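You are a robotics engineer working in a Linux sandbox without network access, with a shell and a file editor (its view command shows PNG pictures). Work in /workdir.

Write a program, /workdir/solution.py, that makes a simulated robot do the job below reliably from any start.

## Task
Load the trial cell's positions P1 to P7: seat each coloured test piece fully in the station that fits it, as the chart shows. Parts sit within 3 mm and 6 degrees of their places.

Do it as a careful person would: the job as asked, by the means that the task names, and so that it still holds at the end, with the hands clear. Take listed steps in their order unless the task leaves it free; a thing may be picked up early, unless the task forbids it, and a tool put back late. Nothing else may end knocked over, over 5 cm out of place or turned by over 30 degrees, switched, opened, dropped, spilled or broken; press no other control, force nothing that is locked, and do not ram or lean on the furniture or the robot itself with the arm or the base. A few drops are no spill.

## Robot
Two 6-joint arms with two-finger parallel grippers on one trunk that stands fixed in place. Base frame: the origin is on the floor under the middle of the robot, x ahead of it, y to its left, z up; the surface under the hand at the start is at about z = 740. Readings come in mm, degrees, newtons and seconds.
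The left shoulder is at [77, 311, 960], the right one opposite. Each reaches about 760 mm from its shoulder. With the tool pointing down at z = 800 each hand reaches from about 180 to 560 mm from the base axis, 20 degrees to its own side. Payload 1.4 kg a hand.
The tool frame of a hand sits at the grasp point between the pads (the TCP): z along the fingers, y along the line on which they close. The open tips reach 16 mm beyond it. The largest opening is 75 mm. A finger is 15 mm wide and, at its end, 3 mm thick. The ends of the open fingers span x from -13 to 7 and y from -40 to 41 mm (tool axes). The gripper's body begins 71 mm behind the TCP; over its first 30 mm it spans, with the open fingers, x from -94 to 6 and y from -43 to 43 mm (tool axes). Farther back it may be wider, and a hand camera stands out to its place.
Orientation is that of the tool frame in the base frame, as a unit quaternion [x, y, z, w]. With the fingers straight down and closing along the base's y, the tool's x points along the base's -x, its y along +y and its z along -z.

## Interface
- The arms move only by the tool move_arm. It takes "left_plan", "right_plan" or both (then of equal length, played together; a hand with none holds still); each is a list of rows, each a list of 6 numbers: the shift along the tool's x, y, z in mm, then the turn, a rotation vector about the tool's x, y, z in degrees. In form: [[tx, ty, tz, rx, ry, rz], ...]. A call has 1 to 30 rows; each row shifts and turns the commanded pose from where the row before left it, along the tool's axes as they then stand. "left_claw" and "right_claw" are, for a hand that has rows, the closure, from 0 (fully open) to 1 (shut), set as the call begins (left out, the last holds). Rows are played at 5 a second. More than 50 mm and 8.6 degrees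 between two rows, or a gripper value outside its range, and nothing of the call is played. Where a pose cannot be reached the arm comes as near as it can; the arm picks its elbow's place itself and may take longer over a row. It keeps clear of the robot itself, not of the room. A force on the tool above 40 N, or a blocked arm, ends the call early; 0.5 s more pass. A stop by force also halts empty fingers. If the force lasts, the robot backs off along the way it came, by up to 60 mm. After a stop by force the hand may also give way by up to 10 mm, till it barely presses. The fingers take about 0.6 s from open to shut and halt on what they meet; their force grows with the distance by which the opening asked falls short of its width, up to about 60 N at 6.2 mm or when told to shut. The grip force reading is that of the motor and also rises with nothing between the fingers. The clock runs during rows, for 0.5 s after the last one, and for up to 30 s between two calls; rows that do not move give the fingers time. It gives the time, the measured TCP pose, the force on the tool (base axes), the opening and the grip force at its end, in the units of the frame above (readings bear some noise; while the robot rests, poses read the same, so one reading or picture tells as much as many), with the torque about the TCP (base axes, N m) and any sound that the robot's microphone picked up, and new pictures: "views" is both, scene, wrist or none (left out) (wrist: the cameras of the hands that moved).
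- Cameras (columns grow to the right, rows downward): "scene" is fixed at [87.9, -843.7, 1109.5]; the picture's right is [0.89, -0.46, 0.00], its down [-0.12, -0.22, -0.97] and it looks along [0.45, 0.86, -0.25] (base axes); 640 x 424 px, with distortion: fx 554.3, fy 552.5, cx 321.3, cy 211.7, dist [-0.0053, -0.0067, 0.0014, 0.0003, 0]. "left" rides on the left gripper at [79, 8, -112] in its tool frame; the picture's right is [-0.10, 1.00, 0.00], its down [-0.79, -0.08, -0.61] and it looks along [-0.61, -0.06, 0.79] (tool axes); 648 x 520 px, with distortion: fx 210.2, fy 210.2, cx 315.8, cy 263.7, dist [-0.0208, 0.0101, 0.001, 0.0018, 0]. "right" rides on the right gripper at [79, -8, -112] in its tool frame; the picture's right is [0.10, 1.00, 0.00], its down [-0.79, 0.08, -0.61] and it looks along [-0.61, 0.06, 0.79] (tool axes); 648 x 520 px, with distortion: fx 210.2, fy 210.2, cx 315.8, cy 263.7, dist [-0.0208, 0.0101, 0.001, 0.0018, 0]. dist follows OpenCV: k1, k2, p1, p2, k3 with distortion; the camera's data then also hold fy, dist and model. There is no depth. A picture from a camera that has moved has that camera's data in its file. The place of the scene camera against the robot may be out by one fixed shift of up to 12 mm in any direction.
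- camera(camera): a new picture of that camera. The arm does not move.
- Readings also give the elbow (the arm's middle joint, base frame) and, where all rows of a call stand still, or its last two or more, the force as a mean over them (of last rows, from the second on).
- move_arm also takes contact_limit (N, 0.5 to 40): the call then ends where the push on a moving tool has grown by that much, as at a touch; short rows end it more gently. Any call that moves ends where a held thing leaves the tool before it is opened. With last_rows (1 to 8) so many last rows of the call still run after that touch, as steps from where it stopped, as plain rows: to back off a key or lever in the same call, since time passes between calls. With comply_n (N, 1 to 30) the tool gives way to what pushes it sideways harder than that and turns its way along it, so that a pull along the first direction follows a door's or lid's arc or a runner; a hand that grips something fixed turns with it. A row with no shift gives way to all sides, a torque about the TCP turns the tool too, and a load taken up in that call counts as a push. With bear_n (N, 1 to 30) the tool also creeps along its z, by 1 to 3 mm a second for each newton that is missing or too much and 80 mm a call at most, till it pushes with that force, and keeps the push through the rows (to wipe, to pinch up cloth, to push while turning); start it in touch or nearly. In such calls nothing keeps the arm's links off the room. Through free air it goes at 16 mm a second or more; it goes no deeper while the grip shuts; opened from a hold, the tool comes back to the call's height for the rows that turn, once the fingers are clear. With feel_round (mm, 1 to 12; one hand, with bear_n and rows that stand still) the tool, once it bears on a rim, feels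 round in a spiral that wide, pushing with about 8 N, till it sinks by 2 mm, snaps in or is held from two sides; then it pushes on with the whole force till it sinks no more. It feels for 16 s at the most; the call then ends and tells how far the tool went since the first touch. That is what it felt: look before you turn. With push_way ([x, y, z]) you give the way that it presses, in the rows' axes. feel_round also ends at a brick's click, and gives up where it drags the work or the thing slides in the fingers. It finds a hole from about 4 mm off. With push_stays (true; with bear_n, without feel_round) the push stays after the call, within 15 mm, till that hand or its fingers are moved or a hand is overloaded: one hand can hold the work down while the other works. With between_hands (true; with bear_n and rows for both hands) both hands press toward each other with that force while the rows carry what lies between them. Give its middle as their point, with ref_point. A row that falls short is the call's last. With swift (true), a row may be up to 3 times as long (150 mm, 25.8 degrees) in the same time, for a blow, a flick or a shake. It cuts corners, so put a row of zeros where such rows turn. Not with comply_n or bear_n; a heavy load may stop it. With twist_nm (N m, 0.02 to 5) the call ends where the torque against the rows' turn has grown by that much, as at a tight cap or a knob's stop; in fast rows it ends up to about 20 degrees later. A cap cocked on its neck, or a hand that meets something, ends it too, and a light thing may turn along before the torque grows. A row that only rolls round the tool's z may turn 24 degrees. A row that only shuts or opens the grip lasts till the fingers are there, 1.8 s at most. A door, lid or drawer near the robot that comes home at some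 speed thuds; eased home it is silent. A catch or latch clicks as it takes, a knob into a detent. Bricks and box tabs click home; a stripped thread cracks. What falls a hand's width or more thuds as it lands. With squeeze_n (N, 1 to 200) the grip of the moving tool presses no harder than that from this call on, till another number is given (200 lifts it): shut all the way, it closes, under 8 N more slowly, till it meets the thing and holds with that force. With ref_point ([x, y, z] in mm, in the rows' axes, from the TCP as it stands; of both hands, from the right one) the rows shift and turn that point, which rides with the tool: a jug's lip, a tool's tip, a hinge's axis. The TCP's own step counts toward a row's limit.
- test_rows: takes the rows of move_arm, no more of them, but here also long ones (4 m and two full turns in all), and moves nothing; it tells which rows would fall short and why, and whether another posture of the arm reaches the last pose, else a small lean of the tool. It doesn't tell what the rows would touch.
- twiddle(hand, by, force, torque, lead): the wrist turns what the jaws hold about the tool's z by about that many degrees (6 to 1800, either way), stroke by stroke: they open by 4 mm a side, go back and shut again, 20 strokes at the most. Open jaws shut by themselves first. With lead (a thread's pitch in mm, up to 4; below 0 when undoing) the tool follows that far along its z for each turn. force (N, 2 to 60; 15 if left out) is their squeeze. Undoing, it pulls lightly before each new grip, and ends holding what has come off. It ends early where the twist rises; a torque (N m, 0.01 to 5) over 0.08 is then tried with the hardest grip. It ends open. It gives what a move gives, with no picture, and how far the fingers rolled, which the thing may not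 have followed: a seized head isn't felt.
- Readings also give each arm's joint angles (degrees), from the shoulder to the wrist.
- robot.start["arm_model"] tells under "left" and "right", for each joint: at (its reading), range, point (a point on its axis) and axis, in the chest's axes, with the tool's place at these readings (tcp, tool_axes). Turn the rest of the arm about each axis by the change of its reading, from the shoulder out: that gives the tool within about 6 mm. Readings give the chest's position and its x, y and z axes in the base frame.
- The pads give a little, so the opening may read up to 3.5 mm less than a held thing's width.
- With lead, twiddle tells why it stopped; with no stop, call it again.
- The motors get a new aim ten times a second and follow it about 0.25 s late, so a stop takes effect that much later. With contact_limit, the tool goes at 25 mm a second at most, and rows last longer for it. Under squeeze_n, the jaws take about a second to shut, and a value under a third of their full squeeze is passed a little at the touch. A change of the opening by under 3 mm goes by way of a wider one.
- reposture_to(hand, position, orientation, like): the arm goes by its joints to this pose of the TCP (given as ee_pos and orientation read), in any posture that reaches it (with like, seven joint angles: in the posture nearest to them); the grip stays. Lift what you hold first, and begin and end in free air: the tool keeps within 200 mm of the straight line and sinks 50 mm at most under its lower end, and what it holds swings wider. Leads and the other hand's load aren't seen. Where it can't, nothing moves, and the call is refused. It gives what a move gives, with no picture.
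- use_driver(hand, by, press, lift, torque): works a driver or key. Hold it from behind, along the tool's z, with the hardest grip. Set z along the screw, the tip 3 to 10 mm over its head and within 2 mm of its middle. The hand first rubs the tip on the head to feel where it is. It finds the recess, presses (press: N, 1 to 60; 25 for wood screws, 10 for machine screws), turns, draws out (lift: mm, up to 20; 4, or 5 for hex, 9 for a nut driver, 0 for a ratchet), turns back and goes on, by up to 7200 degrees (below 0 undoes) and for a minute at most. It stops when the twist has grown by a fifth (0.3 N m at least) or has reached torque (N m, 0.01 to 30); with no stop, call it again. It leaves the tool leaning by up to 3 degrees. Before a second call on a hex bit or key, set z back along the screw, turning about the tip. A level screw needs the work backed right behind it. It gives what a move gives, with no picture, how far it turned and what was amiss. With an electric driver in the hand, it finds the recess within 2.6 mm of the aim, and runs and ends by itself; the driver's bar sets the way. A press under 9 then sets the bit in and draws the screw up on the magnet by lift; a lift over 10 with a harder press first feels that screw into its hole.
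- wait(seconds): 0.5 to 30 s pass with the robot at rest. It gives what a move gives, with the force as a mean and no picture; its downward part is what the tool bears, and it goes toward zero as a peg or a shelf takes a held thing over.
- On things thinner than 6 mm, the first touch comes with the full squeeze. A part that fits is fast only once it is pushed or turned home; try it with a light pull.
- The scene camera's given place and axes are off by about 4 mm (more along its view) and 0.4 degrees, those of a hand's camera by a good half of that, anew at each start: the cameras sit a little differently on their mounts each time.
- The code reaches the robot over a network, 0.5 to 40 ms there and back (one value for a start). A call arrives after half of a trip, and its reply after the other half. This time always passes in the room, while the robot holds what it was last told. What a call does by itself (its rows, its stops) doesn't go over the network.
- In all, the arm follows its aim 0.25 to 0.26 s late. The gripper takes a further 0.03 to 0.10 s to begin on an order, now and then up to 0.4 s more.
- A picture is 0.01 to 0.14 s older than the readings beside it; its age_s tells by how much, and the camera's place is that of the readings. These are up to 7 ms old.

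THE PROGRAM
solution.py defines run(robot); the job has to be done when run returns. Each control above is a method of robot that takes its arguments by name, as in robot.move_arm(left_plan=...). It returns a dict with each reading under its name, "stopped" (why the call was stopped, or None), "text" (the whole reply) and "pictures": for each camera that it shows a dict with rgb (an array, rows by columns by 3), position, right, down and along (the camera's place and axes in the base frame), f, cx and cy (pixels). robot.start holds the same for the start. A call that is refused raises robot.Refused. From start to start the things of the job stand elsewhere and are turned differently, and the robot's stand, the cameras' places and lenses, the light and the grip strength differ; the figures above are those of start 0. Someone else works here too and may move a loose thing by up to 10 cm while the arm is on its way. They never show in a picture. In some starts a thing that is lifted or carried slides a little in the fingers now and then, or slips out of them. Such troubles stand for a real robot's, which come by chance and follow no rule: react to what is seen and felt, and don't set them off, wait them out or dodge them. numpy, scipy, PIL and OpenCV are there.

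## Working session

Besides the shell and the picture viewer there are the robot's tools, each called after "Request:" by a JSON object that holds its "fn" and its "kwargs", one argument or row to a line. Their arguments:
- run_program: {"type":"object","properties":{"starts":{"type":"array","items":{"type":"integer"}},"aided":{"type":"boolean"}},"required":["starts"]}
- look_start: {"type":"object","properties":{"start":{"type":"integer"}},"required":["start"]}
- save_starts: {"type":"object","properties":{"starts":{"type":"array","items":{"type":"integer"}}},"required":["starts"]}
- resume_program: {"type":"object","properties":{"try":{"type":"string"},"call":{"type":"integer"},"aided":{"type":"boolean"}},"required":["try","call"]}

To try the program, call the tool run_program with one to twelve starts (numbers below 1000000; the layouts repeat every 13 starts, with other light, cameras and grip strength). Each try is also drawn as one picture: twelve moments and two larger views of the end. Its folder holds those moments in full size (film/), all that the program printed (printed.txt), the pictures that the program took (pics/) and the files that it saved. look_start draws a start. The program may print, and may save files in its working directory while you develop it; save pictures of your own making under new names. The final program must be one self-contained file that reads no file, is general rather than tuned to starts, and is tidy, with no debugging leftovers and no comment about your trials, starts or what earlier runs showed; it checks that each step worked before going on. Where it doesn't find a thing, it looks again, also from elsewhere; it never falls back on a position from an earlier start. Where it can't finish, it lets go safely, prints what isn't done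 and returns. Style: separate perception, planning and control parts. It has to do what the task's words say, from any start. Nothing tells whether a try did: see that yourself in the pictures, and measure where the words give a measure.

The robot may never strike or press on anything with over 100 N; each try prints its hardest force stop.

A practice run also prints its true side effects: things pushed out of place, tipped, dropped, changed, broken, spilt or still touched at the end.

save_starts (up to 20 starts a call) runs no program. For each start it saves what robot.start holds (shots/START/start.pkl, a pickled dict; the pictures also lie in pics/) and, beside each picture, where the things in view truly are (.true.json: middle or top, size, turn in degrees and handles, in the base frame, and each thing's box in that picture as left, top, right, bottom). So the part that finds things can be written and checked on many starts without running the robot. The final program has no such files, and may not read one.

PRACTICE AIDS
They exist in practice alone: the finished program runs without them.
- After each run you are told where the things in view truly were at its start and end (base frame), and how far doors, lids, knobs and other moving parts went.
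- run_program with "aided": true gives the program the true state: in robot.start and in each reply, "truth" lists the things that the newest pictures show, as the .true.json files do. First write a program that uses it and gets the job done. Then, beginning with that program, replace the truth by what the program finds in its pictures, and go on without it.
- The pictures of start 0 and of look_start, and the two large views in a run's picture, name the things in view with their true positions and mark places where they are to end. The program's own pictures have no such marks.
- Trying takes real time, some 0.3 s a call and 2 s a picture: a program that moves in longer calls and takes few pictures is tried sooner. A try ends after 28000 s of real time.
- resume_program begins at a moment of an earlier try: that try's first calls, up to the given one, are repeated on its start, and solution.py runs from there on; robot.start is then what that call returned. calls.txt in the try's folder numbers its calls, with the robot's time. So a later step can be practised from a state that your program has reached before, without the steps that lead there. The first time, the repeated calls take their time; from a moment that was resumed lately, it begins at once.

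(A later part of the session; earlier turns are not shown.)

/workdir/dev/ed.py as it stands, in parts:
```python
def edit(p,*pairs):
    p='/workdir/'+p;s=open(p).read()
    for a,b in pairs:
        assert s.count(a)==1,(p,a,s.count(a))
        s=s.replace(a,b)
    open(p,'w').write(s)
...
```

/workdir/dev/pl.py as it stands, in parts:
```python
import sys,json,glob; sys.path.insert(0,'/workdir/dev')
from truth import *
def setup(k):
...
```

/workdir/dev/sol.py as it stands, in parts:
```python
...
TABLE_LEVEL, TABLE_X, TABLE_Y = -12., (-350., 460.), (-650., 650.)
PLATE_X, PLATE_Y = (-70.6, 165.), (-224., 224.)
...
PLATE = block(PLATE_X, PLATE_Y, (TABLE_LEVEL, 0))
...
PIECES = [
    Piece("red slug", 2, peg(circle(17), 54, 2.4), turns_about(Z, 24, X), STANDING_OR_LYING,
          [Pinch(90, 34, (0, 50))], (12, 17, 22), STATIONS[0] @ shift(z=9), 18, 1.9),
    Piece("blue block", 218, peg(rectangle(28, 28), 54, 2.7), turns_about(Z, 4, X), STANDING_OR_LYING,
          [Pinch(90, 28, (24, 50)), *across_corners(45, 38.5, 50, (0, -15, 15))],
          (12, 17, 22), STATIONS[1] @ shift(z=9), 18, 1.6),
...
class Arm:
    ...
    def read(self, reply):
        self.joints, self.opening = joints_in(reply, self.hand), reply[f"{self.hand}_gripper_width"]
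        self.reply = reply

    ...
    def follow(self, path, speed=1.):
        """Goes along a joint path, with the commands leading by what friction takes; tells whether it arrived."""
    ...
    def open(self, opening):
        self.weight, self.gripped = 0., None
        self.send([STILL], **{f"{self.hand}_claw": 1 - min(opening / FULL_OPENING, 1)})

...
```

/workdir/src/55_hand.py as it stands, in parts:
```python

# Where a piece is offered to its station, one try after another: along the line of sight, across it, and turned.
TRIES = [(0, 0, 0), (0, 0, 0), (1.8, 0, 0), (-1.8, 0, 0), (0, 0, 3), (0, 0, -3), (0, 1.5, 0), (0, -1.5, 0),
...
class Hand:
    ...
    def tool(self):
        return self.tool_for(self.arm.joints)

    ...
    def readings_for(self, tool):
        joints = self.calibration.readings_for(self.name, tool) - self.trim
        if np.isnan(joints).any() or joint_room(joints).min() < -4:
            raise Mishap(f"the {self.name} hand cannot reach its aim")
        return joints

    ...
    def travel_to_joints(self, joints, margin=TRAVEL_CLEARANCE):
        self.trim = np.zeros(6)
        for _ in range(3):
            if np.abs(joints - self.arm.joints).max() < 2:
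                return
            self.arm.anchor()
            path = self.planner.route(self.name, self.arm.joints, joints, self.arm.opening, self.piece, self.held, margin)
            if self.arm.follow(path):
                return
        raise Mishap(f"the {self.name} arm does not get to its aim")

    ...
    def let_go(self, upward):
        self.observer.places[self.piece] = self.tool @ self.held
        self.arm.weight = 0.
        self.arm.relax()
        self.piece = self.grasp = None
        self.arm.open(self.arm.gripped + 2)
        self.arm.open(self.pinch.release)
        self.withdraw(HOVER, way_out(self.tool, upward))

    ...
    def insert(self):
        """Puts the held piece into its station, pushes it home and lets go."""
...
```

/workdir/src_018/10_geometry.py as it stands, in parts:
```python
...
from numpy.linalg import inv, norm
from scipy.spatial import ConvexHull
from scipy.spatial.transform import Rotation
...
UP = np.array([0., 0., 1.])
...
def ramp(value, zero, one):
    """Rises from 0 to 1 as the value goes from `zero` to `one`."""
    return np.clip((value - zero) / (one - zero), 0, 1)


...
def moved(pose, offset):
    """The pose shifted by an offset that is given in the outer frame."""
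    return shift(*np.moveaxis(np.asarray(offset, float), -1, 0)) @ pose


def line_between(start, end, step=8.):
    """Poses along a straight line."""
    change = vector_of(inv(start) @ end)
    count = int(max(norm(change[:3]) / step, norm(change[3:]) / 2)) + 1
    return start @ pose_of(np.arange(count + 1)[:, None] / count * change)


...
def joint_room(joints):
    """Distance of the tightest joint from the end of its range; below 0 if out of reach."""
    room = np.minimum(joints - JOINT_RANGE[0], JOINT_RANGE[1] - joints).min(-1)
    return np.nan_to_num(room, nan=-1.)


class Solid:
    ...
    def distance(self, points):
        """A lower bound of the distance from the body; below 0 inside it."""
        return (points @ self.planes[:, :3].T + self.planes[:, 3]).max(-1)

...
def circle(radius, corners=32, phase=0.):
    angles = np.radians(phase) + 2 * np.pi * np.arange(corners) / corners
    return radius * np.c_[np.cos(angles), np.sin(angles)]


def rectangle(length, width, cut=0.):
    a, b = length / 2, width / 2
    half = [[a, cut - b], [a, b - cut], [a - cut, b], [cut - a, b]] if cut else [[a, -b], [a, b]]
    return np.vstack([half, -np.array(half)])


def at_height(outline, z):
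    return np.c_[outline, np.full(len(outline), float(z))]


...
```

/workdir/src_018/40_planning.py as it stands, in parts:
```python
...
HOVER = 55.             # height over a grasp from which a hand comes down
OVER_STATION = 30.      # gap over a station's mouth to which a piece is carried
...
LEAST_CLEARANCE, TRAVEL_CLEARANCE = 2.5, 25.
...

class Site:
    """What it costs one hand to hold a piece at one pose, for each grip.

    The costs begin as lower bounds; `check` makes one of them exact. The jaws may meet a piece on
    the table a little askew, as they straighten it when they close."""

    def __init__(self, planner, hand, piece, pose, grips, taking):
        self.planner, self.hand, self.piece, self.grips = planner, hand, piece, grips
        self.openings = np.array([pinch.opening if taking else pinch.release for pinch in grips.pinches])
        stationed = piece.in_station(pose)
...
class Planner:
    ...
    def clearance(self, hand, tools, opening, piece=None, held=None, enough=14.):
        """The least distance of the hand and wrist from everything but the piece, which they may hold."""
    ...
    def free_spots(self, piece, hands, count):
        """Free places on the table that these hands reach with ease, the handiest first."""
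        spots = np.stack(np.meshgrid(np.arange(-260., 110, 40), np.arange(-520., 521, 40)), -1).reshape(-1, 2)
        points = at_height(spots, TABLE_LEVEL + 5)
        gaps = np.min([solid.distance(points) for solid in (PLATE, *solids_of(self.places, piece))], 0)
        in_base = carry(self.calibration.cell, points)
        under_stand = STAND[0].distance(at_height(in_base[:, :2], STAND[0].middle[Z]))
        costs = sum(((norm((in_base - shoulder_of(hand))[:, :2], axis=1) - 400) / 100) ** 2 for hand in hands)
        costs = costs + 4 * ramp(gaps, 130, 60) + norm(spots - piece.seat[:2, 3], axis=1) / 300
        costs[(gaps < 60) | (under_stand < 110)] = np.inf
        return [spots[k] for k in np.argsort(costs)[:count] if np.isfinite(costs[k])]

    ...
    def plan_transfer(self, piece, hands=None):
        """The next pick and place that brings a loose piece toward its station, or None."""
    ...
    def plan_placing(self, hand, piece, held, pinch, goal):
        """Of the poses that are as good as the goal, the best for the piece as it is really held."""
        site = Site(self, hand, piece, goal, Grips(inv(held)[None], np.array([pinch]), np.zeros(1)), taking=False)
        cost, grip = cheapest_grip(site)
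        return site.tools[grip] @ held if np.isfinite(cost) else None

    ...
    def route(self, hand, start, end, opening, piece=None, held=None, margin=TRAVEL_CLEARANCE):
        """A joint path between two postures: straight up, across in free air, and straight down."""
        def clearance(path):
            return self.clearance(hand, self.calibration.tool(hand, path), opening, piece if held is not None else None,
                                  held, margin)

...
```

```bash
cd /workdir && cat > /tmp/e5.py <<'EOF'
import sys; sys.path.insert(0,'/workdir/dev')
from ed import *
s=open('src/40_planning.py').read()
s+='''
    def lift_along(self, hand, tools, opening, piece, held):
        """Raises a row of tool poses as little as keeps them clear; their joint angles, or None."""
        lifts = np.arange(0, 171, 10.)
        options = moved(tools[:, None], lifts[:, None] * UP)
        rooms = self.clearance(hand, options, opening, piece, held, TRAVEL_CLEARANCE)
        rooms[joint_room(self.calibration.readings_for(hand, options)) < 4] = -np.inf
        needed = maximum_filter1d(lifts[rooms.argmax(1)], 3)
        way = np.r_[0, np.cumsum(norm(np.diff(tools[:, :3, 3], axis=0), axis=1))]
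        tools = moved(tools, (needed - np.abs(way - way[:, None])).max(1)[:, None] * UP)
        joints = self.calibration.readings_for(hand, tools)
        rooms = self.clearance(hand, tools, opening, piece, held, TRAVEL_CLEARANCE)
        clear = rooms.min() >= min(TRAVEL_CLEARANCE - 3, rooms[0], rooms[-1])
        return joints if clear and joint_room(joints).min() > 2 else None

    def carrying_route(self, hand, start, end, opening, piece, held):
        """A joint path that keeps a piece low, over the open table and off its edges, as it may slip out."""
        parts = np.linspace(0, 1, 33)[:, None]
        tools = self.calibration.tool(hand, start + parts * (end - start))
        middles = (tools @ held)[:, :3, 3]
        line = at_height((middles[0] + parts * (middles[-1] - middles[0]))[:, :2], middles[[0, -1], Z].min())
        aside = np.minimum(4 * np.minimum(parts, 1 - parts), 1) * [1, 0, 0]
        routes = []
        for lane in (line, PLATE_X[0] - 50, PLATE_X[0] - 100):
            across = self.lift_along(hand, moved(tools, line + aside * (lane - line) - middles), opening, piece, held)
            if across is not None:
                up, down = (self.calibration.readings_for(hand, line_between(*self.calibration.tool(hand, np.array(pair))))
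                            for pair in ((start, across[0]), (across[-1], end)))
                routes.append(np.vstack([up[:-1], across, down[1:]]))
        risks = [drop_risk((self.calibration.tool(hand, path) @ held)[:, :3, 3]) for path in routes]
        return routes[np.argmin(risks)] if routes else self.route(hand, start, end, opening, piece, held)
'''
open('src/40_planning.py','w').write(s)
edit('src/40_planning.py',('''class Site:
''','''def near_edge(points):
    """From 0 in the middle of the table to 1 where a falling piece may well go over its edge."""
    return ramp(np.minimum(points[..., X] - TABLE_X[0], TABLE_Y[1] - np.abs(points[..., Y])), 200, 70)


def drop_risk(points):
    """A measure of the harm that may come of a piece slipping out somewhere along these points."""
    among_stations = ramp(PLATE.distance(at_height(points[:, :2], 0)), 40, 0)
    harm = ((points[:, Z] - TABLE_LEVEL) / 80) ** 2 + 2 * among_stations + 4 * near_edge(points)
    return harm[1:] @ norm(np.diff(points, axis=0), axis=1)


class Site:
'''),
("costs = costs + 4 * ramp(gaps, 130, 60) + norm(","costs = costs + 4 * ramp(gaps, 110, 60) + 4 * near_edge(spots) + norm("),
("np.arange(-260., 110, 40)","np.arange(-250., 110, 30)"),
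("piece if held is not None else None,\n                                  held, margin)","piece, held, margin)"),
)
edit('src/10_geometry.py',("from scipy.spatial import ConvexHull","from scipy.ndimage import maximum_filter1d\nfrom scipy.spatial import ConvexHull"))
edit('src/55_hand.py',("""            path = self.planner.route(self.name, self.arm.joints, joints, self.arm.opening, self.piece, self.held, margin)
            if self.arm.follow(path):
                return
""","""            ends = self.name, self.arm.joints, joints, self.arm.opening
            if (self.arm.follow(self.planner.carrying_route(*ends, self.piece, self.held), CARRYING_PACE) if self.piece
                    else self.arm.follow(self.planner.route(*ends, margin=margin))):
                return
"""),
("# Where a piece is offered","CARRYING_PACE = .4\n\n# Where a piece is offered"),
("        self.arm.open(self.arm.gripped + 2)\n",""))
EOF
python3 /tmp/e5.py && python3 dev/build.py && cat > dev/a26.py <<'EOF'
"""carry routes per layout -> v/g.png"""
import sys,time; sys.path.insert(0,'/workdir/dev')
from pl import *
np.set_printoptions(precision=0,suppress=True,linewidth=200)
ims=[]
for k in eval(sys.argv[1]):
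    pl,places=setup(k);im=np.full((560,700,3),255,np.uint8)
    px=lambda p:(int(350-p[1]*.52),int(250-p[0]*.8))
    cv2.rectangle(im,px((-350,650)),px((300,-650)),(0,0,0));cv2.rectangle(im,px((-70,224)),px((165,-224)),(200,100,0))
    for p,P in places.items(): cv2.circle(im,px(P[:3,3]),8,(120,120,120),-1)
    out=[]
    for p in PIECES:
        if p not in places: continue
        for _ in range(3):
            plan=pl.plan_transfer(p);held=inv(plan.tool)@places[p];goal=p.seat if plan.goal is None else plan.goal
            start=pl.calibration.readings_for(plan.hand,moved(plan.tool,HOVER*UP));del places[p]
            pose=pl.plan_placing(plan.hand,p,held,plan.pinch,goal)
            up=(p.stroke+OVER_STATION)*p.axis if plan.goal is None else HOVER*UP
            end=pl.calibration.readings_for(plan.hand,moved(pose,up)@inv(held))
            t=time.time();path=pl.carrying_route(plan.hand,start,end,plan.pinch.width,p,held);t=time.time()-t
            old=pl.route(plan.hand,start,end,plan.pinch.width,p,held)
            M,O=[(pl.calibration.tool(plan.hand,x)@held)[:,:3,3] for x in(path,old)]
            fb=len(path)==len(old) and np.allclose(path,old)
            out.append(f"{p.name.split()[1]}{'R' if plan.goal is not None else ''}{'!' if fb else ''} z{M[:,2].max():.0f}/{O[:,2].max():.0f} r{drop_risk(M):.0f}/{drop_risk(O):.0f} dq{np.abs(np.diff(path,axis=0)).max():.0f}")
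            for a,b in zip(M,M[1:]): cv2.line(im,px(a),px(b),tuple(map(int,cv2.applyColorMap(np.uint8([[np.clip((a[2]-50)*2,0,255)]]),cv2.COLORMAP_JET)[0,0])),2)
            places[p]=pose
            if plan.goal is None: break
    print(k,' | '.join(out),f'{t:.1f}s');cv2.putText(im,str(k),(5,25),0,1,(0,0,0));ims.append(cv2.resize(im,None,fx=.6,fy=.6,interpolation=cv2.INTER_AREA))
while len(ims)%3: ims.append(ims[0]*0)
cv2.imwrite(f'/workdir/v/{sys.argv[2]}.png',np.vstack([np.hstack(ims[i:i+3]) for i in range(0,len(ims),3)]))
EOF
export OPENBLAS_NUM_THREADS=1; time (python3 dev/a26.py "range(0,6)" g & python3 dev/a26.py "range(6,13)" h; wait)
```

```text
0 slug z82/82 r364/376 dq1 | blockR z70/132 r511/1270 dq13 | block z132/138 r1164/1387 dq4 | bush z107/135 r1024/1942 dq12 | plug z143/168 r1295/1820 dq13 | shaft z88/134 r733/1851 dq13 | keyR z87/247 r750/6334 dq25 | key z137/142 r1245/1453 dq15 | link z87/112 r465/605 dq3 0.7s
1 slug z82/107 r322/456 dq2 | blockR z70/158 r716/2365 dq22 | block z132/132 r1076/1274 dq6 | bush z107/107 r803/1263 dq12 | plug z143/169 r1556/3056 dq16 | shaft z88/121 r660/1418 dq8 | keyR z147/150 r1259/2166 dq23 | key z137/172 r1329/2850 dq16 | link z87/112 r444/608 dq10 0.9s
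2 slug z82/83 r393/387 dq2 | block z132/157 r1261/1804 dq18 | bush z107/132 r941/1961 dq12 | plug z143/176 r1508/2720 dq12 | shaft z88/180 r843/2867 dq14 | keyR z97/158 r736/2008 dq12 | key z127/150 r1202/1704 dq14 | link z87/125 r680/889 dq13 1.0s
3 slug z100/120 r670/811 dq3 | blockR z90/95 r785/1136 dq9 | block z132/157 r1269/1591 dq8 | bush z107/107 r743/1098 dq6 | plug z143/146 r1067/1221 dq2 | shaft z88/114 r619/981 dq13 | keyR z67/67 r528/680 dq4 | key z127/147 r1238/1807 dq25 | link z87/112 r436/609 dq10 1.1s
4 slug z82/82 r488/515 dq2 | block z150/188 r2215/2965 dq3 | bush! z239/239 r4259/4259 dq4 | plug z151/197 r1956/2971 dq16 | shaft z88/181 r1060/2917 dq8 | key z147/194 r1798/3708 dq11 | link z87/112 r383/507 dq3 0.5s
5 slug z82/125 r773/795 dq18 | block z132/182 r1719/2874 dq14 | bush z107/142 r809/1704 dq12 | plug z143/170 r1531/2446 dq12 | shaft z88/143 r742/1948 dq13 | key z157/194 r2068/4041 dq17 | link z87/87 r472/494 dq3 0.7s
6 slug z100/131 r540/831 dq1 | block z132/233 r1866/6891 dq27 | bush z107/114 r862/1475 dq13 | plug z143/147 r1426/1656 dq12 | shaft z88/123 r546/960 dq12 | keyR z67/126 r548/1292 dq15 | key z137/142 r1245/1453 dq15 | link z87/112 r338/495 dq1 0.6s
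7 slug z100/133 r662/983 dq3 | block z132/161 r1617/2445 dq17 | bush z107/164 r1392/2532 dq19 | plug z143/147 r1453/1664 dq11 | shaft z88/180 r757/2907 dq15 | keyR z97/177 r696/2080 dq20 | key z127/151 r1226/1723 dq15 | link z87/112 r387/538 dq2 0.8s
8 slug z82/107 r293/431 dq1 | block z132/234 r1952/6325 dq17 | bush z107/136 r1002/1997 dq12 | plug z143/143 r1262/1603 dq14 | shaft z88/133 r786/1943 dq15 | keyR z67/131 r467/1114 dq14 | key z127/143 r1170/1520 dq15 | link z87/112 r437/601 dq4 0.7s
9 slug z82/107 r332/469 dq1 | block z132/159 r1744/2479 dq18 | bush z107/140 r857/1772 dq11 | plug z171/184 r2107/3089 dq3 | shaft z88/111 r466/584 dq5 | key z137/168 r1604/2782 dq8 | link z87/125 r722/943 dq18 0.8s
10 slug z82/107 r346/492 dq2 | block z160/157 r2611/2851 dq4 | bush z107/140 r945/1653 dq11 | plug z143/170 r1490/2273 dq11 | shaft z88/188 r1084/3075 dq15 | key z147/194 r1751/3903 dq18 | link z87/112 r429/643 dq2 0.8s
11 slug z82/107 r339/507 dq1 | blockR z70/73 r361/484 dq3 | block z132/147 r1387/1722 dq16 | bush z107/108 r958/1600 dq6 | plug z143/168 r1323/1688 dq4 | shaft z98/145 r762/1522 dq12 | key z127/194 r1166/2617 dq13 | link z87/112 r479/735 dq9 1.0s
12 slug z82/107 r270/410 dq1 | block z132/176 r1619/3471 dq18 | bush z107/133 r1079/1998 dq11 | plug z143/153 r1093/1337 dq3 | shaft z88/150 r919/2141 dq13 | key z137/238 r1531/5904 dq17 | link z87/87 r382/396 dq2 0.6s
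real	1m32.199s
user	2m59.180s
sys	0m3.164s
```

```bash
cd /workdir; ls; wc -l src/*.py
```

```text
dev
pics
runs
shots
solution.py
src
src_015
src_018
src_v1
start0
v
   214 src/10_geometry.py
   351 src/20_models.py
   473 src/30_vision.py
   187 src/35_observer.py
   374 src/40_planning.py
   168 src/50_control.py
   269 src/55_hand.py
   213 src/60_job.py
  2249 total
```

```bash
cd /workdir; cat src/10_geometry.py src/20_models.py
```

```text
"""Load the trial cell: seat the seven test pieces in their stations P1 to P7.

Lengths are in mm and angles in degrees; poses are 4 x 4 matrices. The work is planned in the cell
frame: its origin is on the plate between P3 and P5, x points to the rail, y to P1, z up.
The file has six parts: geometry, models, perception, planning, control and the job itself.
"""
from contextlib import suppress
from dataclasses import dataclass, field
from functools import cached_property, partial
from itertools import chain, product

import cv2
import numpy as np
from numpy.linalg import inv, norm
from scipy.ndimage import maximum_filter1d
from scipy.spatial import ConvexHull
from scipy.spatial.transform import Rotation

# ======================================================================================== geometry

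X, Y, Z = range(3)
EYE = np.eye(4)
UP = np.array([0., 0., 1.])


def unit(vectors):
    return vectors / np.maximum(norm(vectors, axis=-1, keepdims=True), 1e-9)


def dot(a, b):
    return (a * b).sum(-1)


def ramp(value, zero, one):
    """Rises from 0 to 1 as the value goes from `zero` to `one`."""
    return np.clip((value - zero) / (one - zero), 0, 1)


def shift(x=0., y=0., z=0.):
    offset = np.stack(np.broadcast_arrays(x, y, z), -1)
    pose = np.tile(EYE, offset.shape[:-1] + (1, 1))
    pose[..., :3, 3] = offset
    return pose


def spin(axis, degrees):
    angle = np.radians(degrees)
    i, j = (axis + 1) % 3, (axis + 2) % 3
    pose = np.tile(EYE, np.shape(angle) + (1, 1))
    pose[..., i, i] = pose[..., j, j] = np.cos(angle)
    pose[..., j, i], pose[..., i, j] = np.sin(angle), -np.sin(angle)
    return pose


def pose_of(vector):
    """Pose from six numbers: a shift and a rotation vector."""
    vector = np.asarray(vector, float)
    pose = shift(vector[..., 0], vector[..., 1], vector[..., 2])
    turns = Rotation.from_rotvec(vector[..., 3:].reshape(-1, 3), degrees=True)
    pose[..., :3, :3] = turns.as_matrix().reshape(vector.shape[:-1] + (3, 3))
    return pose


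def vector_of(pose):
    turns = Rotation.from_matrix(pose[..., :3, :3].reshape(-1, 3, 3)).as_rotvec(degrees=True)
    return np.concatenate([pose[..., :3, 3], turns.reshape(pose.shape[:-2] + (3,))], -1)


def carry(pose, points):
    return points @ np.swapaxes(pose[..., :3, :3], -1, -2) + pose[..., None, :3, 3]


def moved(pose, offset):
    """The pose shifted by an offset that is given in the outer frame."""
    return shift(*np.moveaxis(np.asarray(offset, float), -1, 0)) @ pose


def line_between(start, end, step=8.):
    """Poses along a straight line."""
    change = vector_of(inv(start) @ end)
    count = int(max(norm(change[:3]) / step, norm(change[3:]) / 2)) + 1
    return start @ pose_of(np.arange(count + 1)[:, None] / count * change)


def way_across(way, axis):
    """The direction nearest to a way that is square to an axis."""
    return unit(way - dot(way, axis)[..., None] * axis)


def spread(*deviations):
    return np.diag(np.square(np.array(deviations, float)))


def with_slopes(function, values, step=.01):
    """A function's result at the values, and its slopes against each of them."""
    count = values.shape[-1]
    results = function(values[..., None, :] + step * np.eye(count + 1, count, -1))
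    return results[..., 0, :], np.swapaxes(results[..., 1:, :] - results[..., :1, :], -1, -2) / step


def least_squares(slopes, wanted, noise, freedom):
    """The change for which slopes @ change comes nearest to what is wanted, each in its own measure."""
    gain = spread(*freedom) @ slopes.T
    return gain @ np.linalg.solve(slopes @ gain + spread(*noise), wanted)


SIDES = {"left": 1, "right": -1}
JOINT_RANGE = np.array([[-148, -88, 22, -88, 2, -118], [173, 118, 175, 88, 178, 118]], float)
PARKED = np.array([-33., 6., 93., 81., 90., -32.])
SHOULDER, SHOULDER_OUT = np.array([60., 300., 960.]), 20.
UPPER_ARM, FOREARM, FOREARM_RISE, WRIST_LINK = 264., 245., 60., 74.
WRIST_TO_TOOL = shift(166.3, 0, -44) @ spin(Y, 90)


def other_hand(hand):
    return "left" if hand == "right" else "right"


def shoulder_of(hand):
    return SHOULDER * [1, SIDES[hand], 1]


def arm_frames(hand, joints):
    """Base-frame poses of the elbow, the two wrist joints and the tool."""
    side, q = SIDES[hand], np.moveaxis(np.asarray(joints, float), -1, 0)
    upper = shift(*shoulder_of(hand)) @ spin(Z, -side * q[0]) @ shift(SHOULDER_OUT) @ spin(Y, q[1])
    elbow = upper @ shift(z=UPPER_ARM) @ spin(Y, q[2] - 90)
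    bend = elbow @ shift(FOREARM, 0, FOREARM_RISE) @ spin(Y, q[3])
    wrist = bend @ shift(WRIST_LINK) @ spin(Z, side * (q[4] - 90))
    return elbow, bend, wrist, wrist @ spin(X, -side * q[5]) @ WRIST_TO_TOOL


def tool_at(hand, joints):
    return arm_frames(hand, joints)[-1]


def joints_for(hand, tool):
    """Joint angles for base-frame tool poses; NaN where the arm is too short."""
    side = SIDES[hand]
    wrist = tool @ inv(WRIST_TO_TOOL)
    x, y, z = np.moveaxis(wrist[..., :3, 3] - shoulder_of(hand), -1, 0)
    heading = np.degrees(np.arctan2(y, x))
    local = spin(Z, -heading) @ wrist
    pitch = np.arctan2(-local[..., 2, 0], local[..., 0, 0])
    yaw = np.arcsin(np.clip(local[..., 1, 0], -1, 1))
    roll = np.arctan2(-local[..., 1, 2], local[..., 1, 1])
    out = np.hypot(x, y) - SHOULDER_OUT - WRIST_LINK * np.cos(pitch)
    up = z + WRIST_LINK * np.sin(pitch)
    lower = np.hypot(FOREARM, FOREARM_RISE)
    cosine = (out ** 2 + up ** 2 - UPPER_ARM ** 2 - lower ** 2) / (2 * UPPER_ARM * lower)
    fold = np.arccos(np.where(np.abs(cosine) <= 1, cosine, np.nan))
    lean = np.arctan2(out, up) - np.arctan2(lower * np.sin(fold), UPPER_ARM + lower * cosine)
    elbow = fold + np.arctan2(FOREARM_RISE, FOREARM)
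    rest = [lean, elbow, pitch - lean - elbow + np.pi / 2, np.pi / 2 + side * yaw, -side * roll]
    return np.stack([-side * heading, *np.degrees(rest)], -1)


def joint_room(joints):
    """Distance of the tightest joint from the end of its range; below 0 if out of reach."""
    room = np.minimum(joints - JOINT_RANGE[0], JOINT_RANGE[1] - joints).min(-1)
    return np.nan_to_num(room, nan=-1.)


class Solid:
    """A convex body, given by points that span it."""

    def __init__(self, corners, planes=None):
        if planes is None:
            planes = np.unique(ConvexHull(corners).equations.round(4), axis=0)
        self.corners, self.planes = corners, planes
        self.low, self.high = corners.min(0), corners.max(0)
        self.middle = (self.low + self.high) / 2
        self.radius = norm(corners - self.middle, axis=1).max()

    def placed(self, pose):
        return Solid(carry(pose, self.corners), self.planes @ inv(pose))

    def distance(self, points):
        """A lower bound of the distance from the body; below 0 inside it."""
        return (points @ self.planes[:, :3].T + self.planes[:, 3]).max(-1)

    def hides(self, eye, points):
        """Whether the body stands between each point and the eye."""
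        length = norm(eye - points, axis=1)
        way, toward = (eye - points) / length[:, None], self.middle - points
        nearest = np.clip(dot(toward, way), 0, length)[:, None] * way
        hidden = norm(toward - nearest, axis=1) < self.radius
        if hidden.any():
            slope = way[hidden] @ self.planes[:, :3].T
            slope[np.abs(slope) < 1e-9] = 1e-9
            meet = -(points[hidden] @ self.planes[:, :3].T + self.planes[:, 3]) / slope
            enter = np.where(slope < 0, meet, 0).max(1)
            leave = np.minimum(np.where(slope > 0, meet, np.inf).min(1), length[hidden])
            hidden[hidden] = leave > np.maximum(enter, 1.5)
        return hidden


def circle(radius, corners=32, phase=0.):
    angles = np.radians(phase) + 2 * np.pi * np.arange(corners) / corners
    return radius * np.c_[np.cos(angles), np.sin(angles)]


def rectangle(length, width, cut=0.):
    a, b = length / 2, width / 2
    half = [[a, cut - b], [a, b - cut], [a - cut, b], [cut - a, b]] if cut else [[a, -b], [a, b]]
    return np.vstack([half, -np.array(half)])


def at_height(outline, z):
    return np.c_[outline, np.full(len(outline), float(z))]


def block(xs, ys, zs):
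    return Solid(np.array([[x, y, z] for x in xs for y in ys for z in zs], float))


# ========================================================================================== models

CREASE, CONTOUR, BRIGHT_INSIDE, BRIGHT_LINE = range(4)


class Shape:
    """The solids of an object and the edges by which a camera can find it."""

    def __init__(self, rounding=0., spacing=3.):
        self.rounding, self.spacing = rounding, spacing
        self.solids, self.segments = [], []

    def lines(self, starts, ends, face=UP, other_face=UP, kind=CREASE):
        """Edges between two faces with the given outward normals."""
        count = len(starts)
        faces = [np.broadcast_to(normal, (count, 3)) for normal in (face, other_face)]
        self.segments.append(np.column_stack([starts, ends, *faces, np.broadcast_to(kind, count)]))
        return self

    def marking(self, outline, z, pose=EYE, kind=CREASE):
        """A closed line on a flat face: a label or the rim of a hole."""
        points = carry(pose, at_height(outline, z))
        return self.lines(points, np.roll(points, -1, 0), pose[:3, Z], pose[:3, Z], kind)

    def prism(self, outline, bottom, top, pose=EYE, rims=(CREASE, CREASE), sides=True):
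        low, high = (carry(pose, at_height(outline, z)) for z in (bottom, top))
        self.solids.append(Solid(np.vstack([low, high])))
        faces = unit(np.cross(np.roll(low, -1, 0) - low, high - low))
        for points, cap, kind in zip((low, high), (-pose[:3, Z], pose[:3, Z]), rims):
            if kind is not None:
                self.lines(points, np.roll(points, -1, 0), faces, cap, kind)
        if sides:
            before = np.roll(faces, 1, 0)
            self.lines(low, high, faces, before, np.where(dot(faces, before) > .75, CONTOUR, CREASE))
        return self

    @cached_property
    def corners(self):
        return np.vstack([solid.corners for solid in self.solids])

    @cached_property
    def samples(self):
        """Points along all edges, with their directions, their two faces and their kinds."""
        segments = np.vstack(self.segments)
        lengths = norm(segments[:, 3:6] - segments[:, :3], axis=1)
        counts = np.maximum(1, np.round(lengths / self.spacing)).astype(int)
        part = np.concatenate([(np.arange(count) + .5) / count for count in counts])
        rows = np.repeat(segments, counts, 0)
        along = rows[:, 3:6] - rows[:, :3]
        return rows[:, :3] + part[:, None] * along, unit(along), rows[:, 6:9], rows[:, 9:12], rows[:, 12]

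    def edges_seen_from(self, eye):
        """Visible edge points, their directions and kinds, and whether they bound the object."""
        points, _, face, other, kinds = self.samples
        sight = unit(eye - points)
        a, b = dot(sight, face), dot(sight, other)
        seen = np.flatnonzero(np.where(kinds == CONTOUR, a * b < 0, np.maximum(a, b) > .08))
        lifted = points[seen] + .3 * unit(face + other)[seen]
        for solid in self.solids:
            free = ~solid.hides(eye, lifted)
            seen, lifted = seen[free], lifted[free]
        points, along, face, other, kinds = (part[seen] for part in self.samples)
        outer = (a * b < 0)[seen]
        sideways = unit(np.cross(along, sight[seen]))
        flip = np.where(outer & (dot(sideways, face + other) < 0), -1, 1)[:, None]
        bulge = np.where(outer[:, None], sideways * flip, unit(face + other))
        core = (face + other) / (1 + dot(face, other))[:, None]
        return points + self.rounding * (bulge - core), along * flip, kinds, outer


# ---- the cell

TABLE_LEVEL, TABLE_X, TABLE_Y = -12., (-350., 460.), (-650., 650.)
PLATE_X, PLATE_Y = (-70.6, 165.), (-224., 224.)
PLATE_ABOVE_FLOOR = 752.
BACK_ROW, PITCH = 96.2, 55.
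RAIL_FRONT, RAIL_BACK, RAIL_SIDE, RAIL_TOP = 83.1, 158.2, 214., 93.2
STATIONS = [
    shift(.2, 165, 25.2),
    shift(96.2, 110, 75) @ spin(Z, 30),
    shift(.2, 55, 22.9),
    shift(86.6, 0, 89.6) @ spin(Y, -22) @ spin(Z, 90),
    shift(.2, -55, 27.3) @ spin(Z, -70),
    shift(96.1, -103.9, 62.3) @ spin(X, -15) @ spin(Z, -90),
    shift(.2, -165, 27.6) @ spin(Z, 50),
]
PLATE_HUE, RAIL_HUE = 228, 48


def add_plate(shape):
    for k in range(7):
        y, back = (3 - k) * PITCH, k % 2
        shape.marking(rectangle(18.3, 28.3) + [50.3 if back else -52.75, y], 0, kind=BRIGHT_INSIDE)
        if k < 6:
            here, there = np.array([[[BACK_ROW * back, y, 0]], [[BACK_ROW * (1 - back), y - PITCH, 0]]])
            shape.lines(.75 * here + .25 * there, .25 * here + .75 * there, kind=BRIGHT_LINE)
        if back:
            foot = shift(BACK_ROW, y)
            shape.prism(circle(20), 0, 4.1, foot, (None, CREASE), sides=False)
            shape.prism(circle(12.9), 4.1, STATIONS[k][Z, 3] - 26, foot, (None, None))
    border = at_height([[75, PLATE_Y[1]], [PLATE_X[0], PLATE_Y[1]], [PLATE_X[0], PLATE_Y[0]],
                        [75, PLATE_Y[0]]], 0)
    shape.lines(border[:-1], border[1:])


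def add_stations(shape):
    cup, square, pin, hexagon, forks, slot, twin_pins = STATIONS
    socket, stub, bare = (CONTOUR, CREASE), (None, CREASE), (None, None)
    shape.prism(circle(25.8), -25, 0, cup, stub).marking(circle(18.8), 0, cup)
    shape.prism(rectangle(45.7, 45.7, 3), -24.6, 0, square, socket).marking(rectangle(29.3, 29.3), 0, square)
    shape.prism(circle(24.8), -6.9, 0, pin, socket)
    shape.prism(circle(9.5, 24), 0, 30.6, pin, bare).marking(circle(7.9, 12), 32.6, pin)
    shape.prism(circle(30.8), -25.7, 0, hexagon, socket).marking(circle(16.9, 6), 0, hexagon)
    for screw in circle(24, 6):
        shape.marking(circle(3, 6) + screw, .5, hexagon)
    shape.prism(rectangle(68, 38.9, 3), -27.3, -21.1, forks, stub, sides=False)
    shape.prism(rectangle(59.7, 31.5, 3), -23.1, 0, slot, socket).marking(rectangle(45.8, 18), 0, slot)
    shape.prism(rectangle(71.9, 35.7, 5), -7.3, 0, twin_pins, socket, sides=False)
    for end in (-1, 1):
        shape.prism(rectangle(9.6, 15.2) + [24 * end, 0], -21.1, 0, forks, stub, sides=False)
        for prong in (-11.2, 11.2):
            shape.prism(rectangle(9.6, 7.2) + [24 * end, prong], -21.1, 13.9, forks, (None, CONTOUR))
        shape.prism(circle(4.8, 16) + [19 * end, 0], 0, 17.1, twin_pins, bare)
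        shape.marking(circle(4.1, 8) + [19 * end, 0], 18.6, twin_pins)


def add_rail(shape):
    bar = dict(bottom=RAIL_TOP - 5.7, top=RAIL_TOP - 1, rims=(CONTOUR, CONTOUR), sides=False)
    posts = [(RAIL_BACK, 0)] + [(x, y) for x in (RAIL_FRONT, RAIL_BACK) for y in (-RAIL_SIDE, RAIL_SIDE)]
    for post in posts:
        shape.prism(rectangle(11.3, 11.3) + post, 0, RAIL_TOP, rims=(None, CONTOUR))
    shape.prism(rectangle(4.7, 2 * RAIL_SIDE) + [RAIL_BACK, 0], **bar)
    for y in (-RAIL_SIDE, RAIL_SIDE):
        shape.prism(rectangle(RAIL_BACK - RAIL_FRONT, 4.7) + [(RAIL_FRONT + RAIL_BACK) / 2, y], **bar)
    return shape


def rail_walls(bottom, top):
    sides = [block((RAIL_FRONT - 6, RAIL_BACK + 6), (y - 6, y + 6), (bottom, top))
             for y in (-RAIL_SIDE, RAIL_SIDE)]
    return sides + [block((RAIL_BACK - 6, RAIL_BACK + 6), (-RAIL_SIDE, RAIL_SIDE), (bottom, top))]


CELL = Shape()
add_plate(CELL)
add_stations(CELL)
PLATE = block(PLATE_X, PLATE_Y, (TABLE_LEVEL, 0))
CHART_ZONE = Solid(np.array([[x, y, z] for y in (-380., 380.)
                             for x, z in ((205, TABLE_LEVEL), (310, 290), (460, 290), (460, TABLE_LEVEL))]))
FIXED_OBSTACLES = [*CELL.solids, *rail_walls(0, RAIL_TOP), PLATE, CHART_ZONE]
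add_rail(CELL)
RAIL_FRAME = add_rail(Shape()).solids + rail_walls(0, 7)


# ---- the pieces

@dataclass
class Pinch:
    """A way to take a piece between the jaws."""
    heading: float          # of the line on which the jaws close
    width: float
    face: tuple             # width and height of the flat on which a pad bears
    cost: float = 0.
    room: float = 24.       # how much wider than the piece the jaws come down
    on_corners: bool = False

    @property
    def opening(self):
        return self.width + self.room

    @property
    def release(self):
        return self.width + min(self.room, 13)


@dataclass(eq=False)
class Piece:
    """A test piece. Its frame is at its middle, with z up as it sits in its station."""
    name: str
    hue: float | None       # None for white
    shape: Shape
    symmetries: np.ndarray  # turns that leave the piece looking the same
    rests: np.ndarray       # turns under which it lies still on a table; the first is upright
    pinches: list
    grip_heights: tuple     # heights of the grasp point over its middle
    seat: np.ndarray        # its pose when it is fully seated
    stroke: float           # the way from the mouth of the station down to the seat
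    weight: float           # N
    yaws: np.ndarray = field(init=False)

    def __post_init__(self):
        upright = (self.symmetries[:, Z, Z] > .99).sum()
        self.yaws = np.arange(0, 360 / upright, 15.)

    @property
    def axis(self):
        """The direction in which it comes out of its station."""
        return self.seat[:3, Z]

    @property
    def rolls(self):
        """Whether it lies in its station on journals, free to turn about its length."""
        return bool((np.abs(self.symmetries[:, Z, Z]) < .9).any())

    def off_seat(self, pose):
        """Shift and turn of the piece from its seat, in the station's axes."""
        return vector_of(inv(self.seat) @ self.like(pose, self.seat))

    def in_station(self, pose):
        off = self.off_seat(pose)
        return norm(off[:2]) < 5 and -5 < off[Z] < self.stroke and norm(off[4 if self.rolls else 3:5]) < 12

    def like(self, pose, reference):
        """Of the poses in which the piece looks the same, the one turned least from the reference."""
        poses = pose @ self.symmetries
        return poses[np.einsum("nij,ij->n", poses[:, :3, :3], reference[:3, :3]).argmax()]


def turns_about(axis, count, flip_axis):
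    turns = spin(axis, np.arange(count) * 360 / count)
    return np.vstack([turns, turns @ spin(flip_axis, 180)])


def peg(outline, height, rounding, holes=()):
    shape = Shape(rounding, spacing=2.).prism(outline, -height / 2, height / 2)
    for hole in holes:
        shape.marking(hole, height / 2).marking(hole, height / 2, spin(X, 180))
    return shape


def shaft_shape():
    shape = Shape(rounding=1., spacing=2.).prism(circle(16.2, 8, 22.5), -17, 17, spin(Y, 90))
    for end in (-90, 90):
        shape.prism(circle(7, 16), 17, 36, spin(Y, end), (None, CREASE))
    return shape


def across_corners(diagonal, width, height, skews):
    """Makeshift pinches on two opposite corners, for a piece whose faces cannot be reached."""
    return [Pinch(diagonal + skew, width * np.cos(np.radians(skew)), (0, height), 5 + abs(skew) / 5, 12., True)
            for skew in skews]


STANDING_OR_LYING = spin(X, [0, 90])
ON_ANY_FACE = np.array([EYE, spin(X, 90), spin(Y, 90)])
PIECES = [
    Piece("red slug", 2, peg(circle(17), 54, 2.4), turns_about(Z, 24, X), STANDING_OR_LYING,
          [Pinch(90, 34, (0, 50))], (12, 17, 22), STATIONS[0] @ shift(z=9), 18, 1.9),
    Piece("blue block", 218, peg(rectangle(28, 28), 54, 2.7), turns_about(Z, 4, X), STANDING_OR_LYING,
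          [Pinch(90, 28, (24, 50)), *across_corners(45, 38.5, 50, (0, -15, 15))],
          (12, 17, 22), STATIONS[1] @ shift(z=9), 18, 1.6),
    Piece("green bush", 135, peg(circle(17), 44, 1., [circle(10.5)]), turns_about(Z, 24, X), STANDING_OR_LYING,
          [Pinch(90, 34, (0, 42))], (8, 15), STATIONS[2] @ shift(z=23), 31.6, .9),
    Piece("yellow plug", 45, peg(circle(15, 6), 56, 2.1), turns_about(Z, 6, X), STANDING_OR_LYING,
          [Pinch(90, 26, (13, 52)), *across_corners(0, 29.5, 52, (0,))],
          (13, 18, 23), STATIONS[3] @ shift(z=10), 18, 1.2),
    Piece("orange shaft", 21, shaft_shape(), turns_about(X, 8, Z), EYE[None],
          [Pinch(90, 30, (32, 12))], (7, 10), STATIONS[4] @ shift(z=7), 21.9, 1.4),
    Piece("purple key", 273, peg(rectangle(44, 16), 48, 2.4), turns_about(Z, 2, X), ON_ANY_FACE,
          [Pinch(90, 16, (40, 44)), Pinch(0, 44, (12, 44), .3),
           *across_corners(20, 46, 44, (0, 15)), *across_corners(-20, 46, 44, (0, -15))],
          (15, 20), STATIONS[5] @ shift(z=8), 16, 1.2),
    Piece("white link", None, peg(rectangle(64, 24, 5), 22, 1.5, [circle(6, 16) + [x, 0] for x in (-19, 19)]),
          turns_about(Z, 2, X), STANDING_OR_LYING, [Pinch(90, 24, (54, 20)), Pinch(0, 64, (14, 20), 9, 11.)],
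          (10, 13), STATIONS[6] @ shift(z=11), 18.6, .9),
]


# ---- the robot; its hand is given in the tool frame

FULL_OPENING = 75.
FINGER_FRONT, FINGER_TIP = 6., 16.
FINGER_LEVELS = np.array([14., 8., 0., -8., -20., -35., -50., -60.])
FINGER_THICKNESS = np.array([3.3, 4.3, 5.8, 7., 11.4, 17.9, 23.8, 23.7])
FINGER_BACK = np.array([-5.3, -11., -17.9, -23., -30.3, -40.9])
FINGER_PROFILE = np.array([(6, 16), (-5, 16), (-20, -2), (-40, -26), (-60, -42), (-92, -52), (-92, -63),
                           (6, -63)], float)
BODY_PROFILE = np.array([(6, -60), (-94, -60), (-94, -101), (6, -101)], float)
CAMERA_PROFILE = np.array([(6, -115), (62, -113), (74, -98), (98, -118), (86, -132)], float)
HAND_BODY = [block((-94, 8), (-66, 66), (-101, -60)), block((-75, -13), (-31, 31), (-200, -101))]


def finger_thickness(z):
    return np.interp(-z, -FINGER_LEVELS, FINGER_THICKNESS)


def finger_shape(opening):
    """The outline of the two fingers as the hand's own camera sees it."""
    shape, facing = Shape(spacing=2.), unit(np.array([1., 0., -.5]))
    front = np.full(len(FINGER_LEVELS), FINGER_FRONT)
    for side in (-1, 1):
        ridge = np.c_[front, side * (opening / 2 + FINGER_THICKNESS), FINGER_LEVELS]
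        back = np.c_[FINGER_BACK, np.full(6, side * opening / 2), FINGER_LEVELS[:6]]
        tip = np.array([[FINGER_FRONT, side * (opening / 2 + y), FINGER_TIP] for y in (.5, 2)])
        for line in (ridge, back, tip):
            shape.lines(line[:-1], line[1:], facing, facing)
    return shape


def hand_solids(opening):
    """What hides things from the hand's camera, drawn a little too large."""
    profile = FINGER_PROFILE[[0, 1, 2, 3, 6, 7]] + [1, 1.5]
    fingers = [Solid(np.array([[x, side * (opening / 2 + y), z] for x, z in profile
                               for y in (1, finger_thickness(z) + 1.5)])) for side in (-1, 1)]
    return fingers + HAND_BODY


def sight_line(hand):
    """Points on the way from the hand's camera to what it holds."""
    return np.linspace([79., 8 * SIDES[hand], -112.], [0., 0., 12.], 12)[1:-3]


def points_round(profile, spacing):
    edges = zip(profile, np.roll(profile, -1, 0))
    return np.vstack([np.linspace(a, b, int(norm(b - a) / spacing) + 1, endpoint=False) for a, b in edges])


FINGER_RIM, BODY_RIM, CAMERA_RIM = (points_round(profile, spacing) for profile, spacing in
                                    ((FINGER_PROFILE, 8), (BODY_PROFILE, 15), (CAMERA_PROFILE, 12)))


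def hand_points(hand, opening):
    """Points on the skin of the gripper and its camera."""
    depth = finger_thickness(FINGER_RIM[:, 1])
    layers = [(FINGER_RIM, side * (opening / 2 + y)) for side in (-1, 1) for y in (0, depth)]
    layers += [(BODY_RIM, y) for y in np.linspace(-43, 43, 6)]
    layers += [(CAMERA_RIM, 8 * SIDES[hand] + y) for y in (-14, 0, 14)]
    return np.vstack([np.insert(rim, 1, y, axis=1) for rim, y in layers])


def around(points, size):
    """The solid that wraps cubes of this half size at the points."""
    return Solid((np.asarray(points)[:, None] + block(*[(-size, size)] * 3).corners).reshape(-1, 3))


STAND = [block((-85, 160), (-432, 432), (808, 868)), block((-40, 40), (-40, 40), (868, 1600)),
         *(block((10, 110), (y - 50, y + 50), (868, 1020)) for y in (-300, 300))]


def arm_solids(hand, joints):
    """Rough base-frame bodies of an arm: upper arm, forearm, wrist, gripper and camera."""
    elbow, bend, wrist, tool = arm_frames(hand, joints)
    knuckle = carry(elbow, np.array([[0., 0., 0.], [0., 0., FOREARM_RISE]]))
    motors = carry(wrist, np.array([[0., 0., 0.], [0., 0., 65.], [70., 0., 0.]]))
    gripper = [[x, y, z] for y in (-50, 50) for x, z in FINGER_PROFILE[[0, 1, 5]]]
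    gripper = np.vstack([gripper, HAND_BODY[0].corners])
    camera = np.vstack([np.insert(CAMERA_PROFILE, 1, y, axis=1) for y in (-22, 22)])
    return [around([shoulder_of(hand), elbow[:3, 3]], 38), around([*knuckle, bend[:3, 3]], 38),
            around([bend[:3, 3], *motors], 34), Solid(carry(tool, gripper)), Solid(carry(tool, camera))]
```

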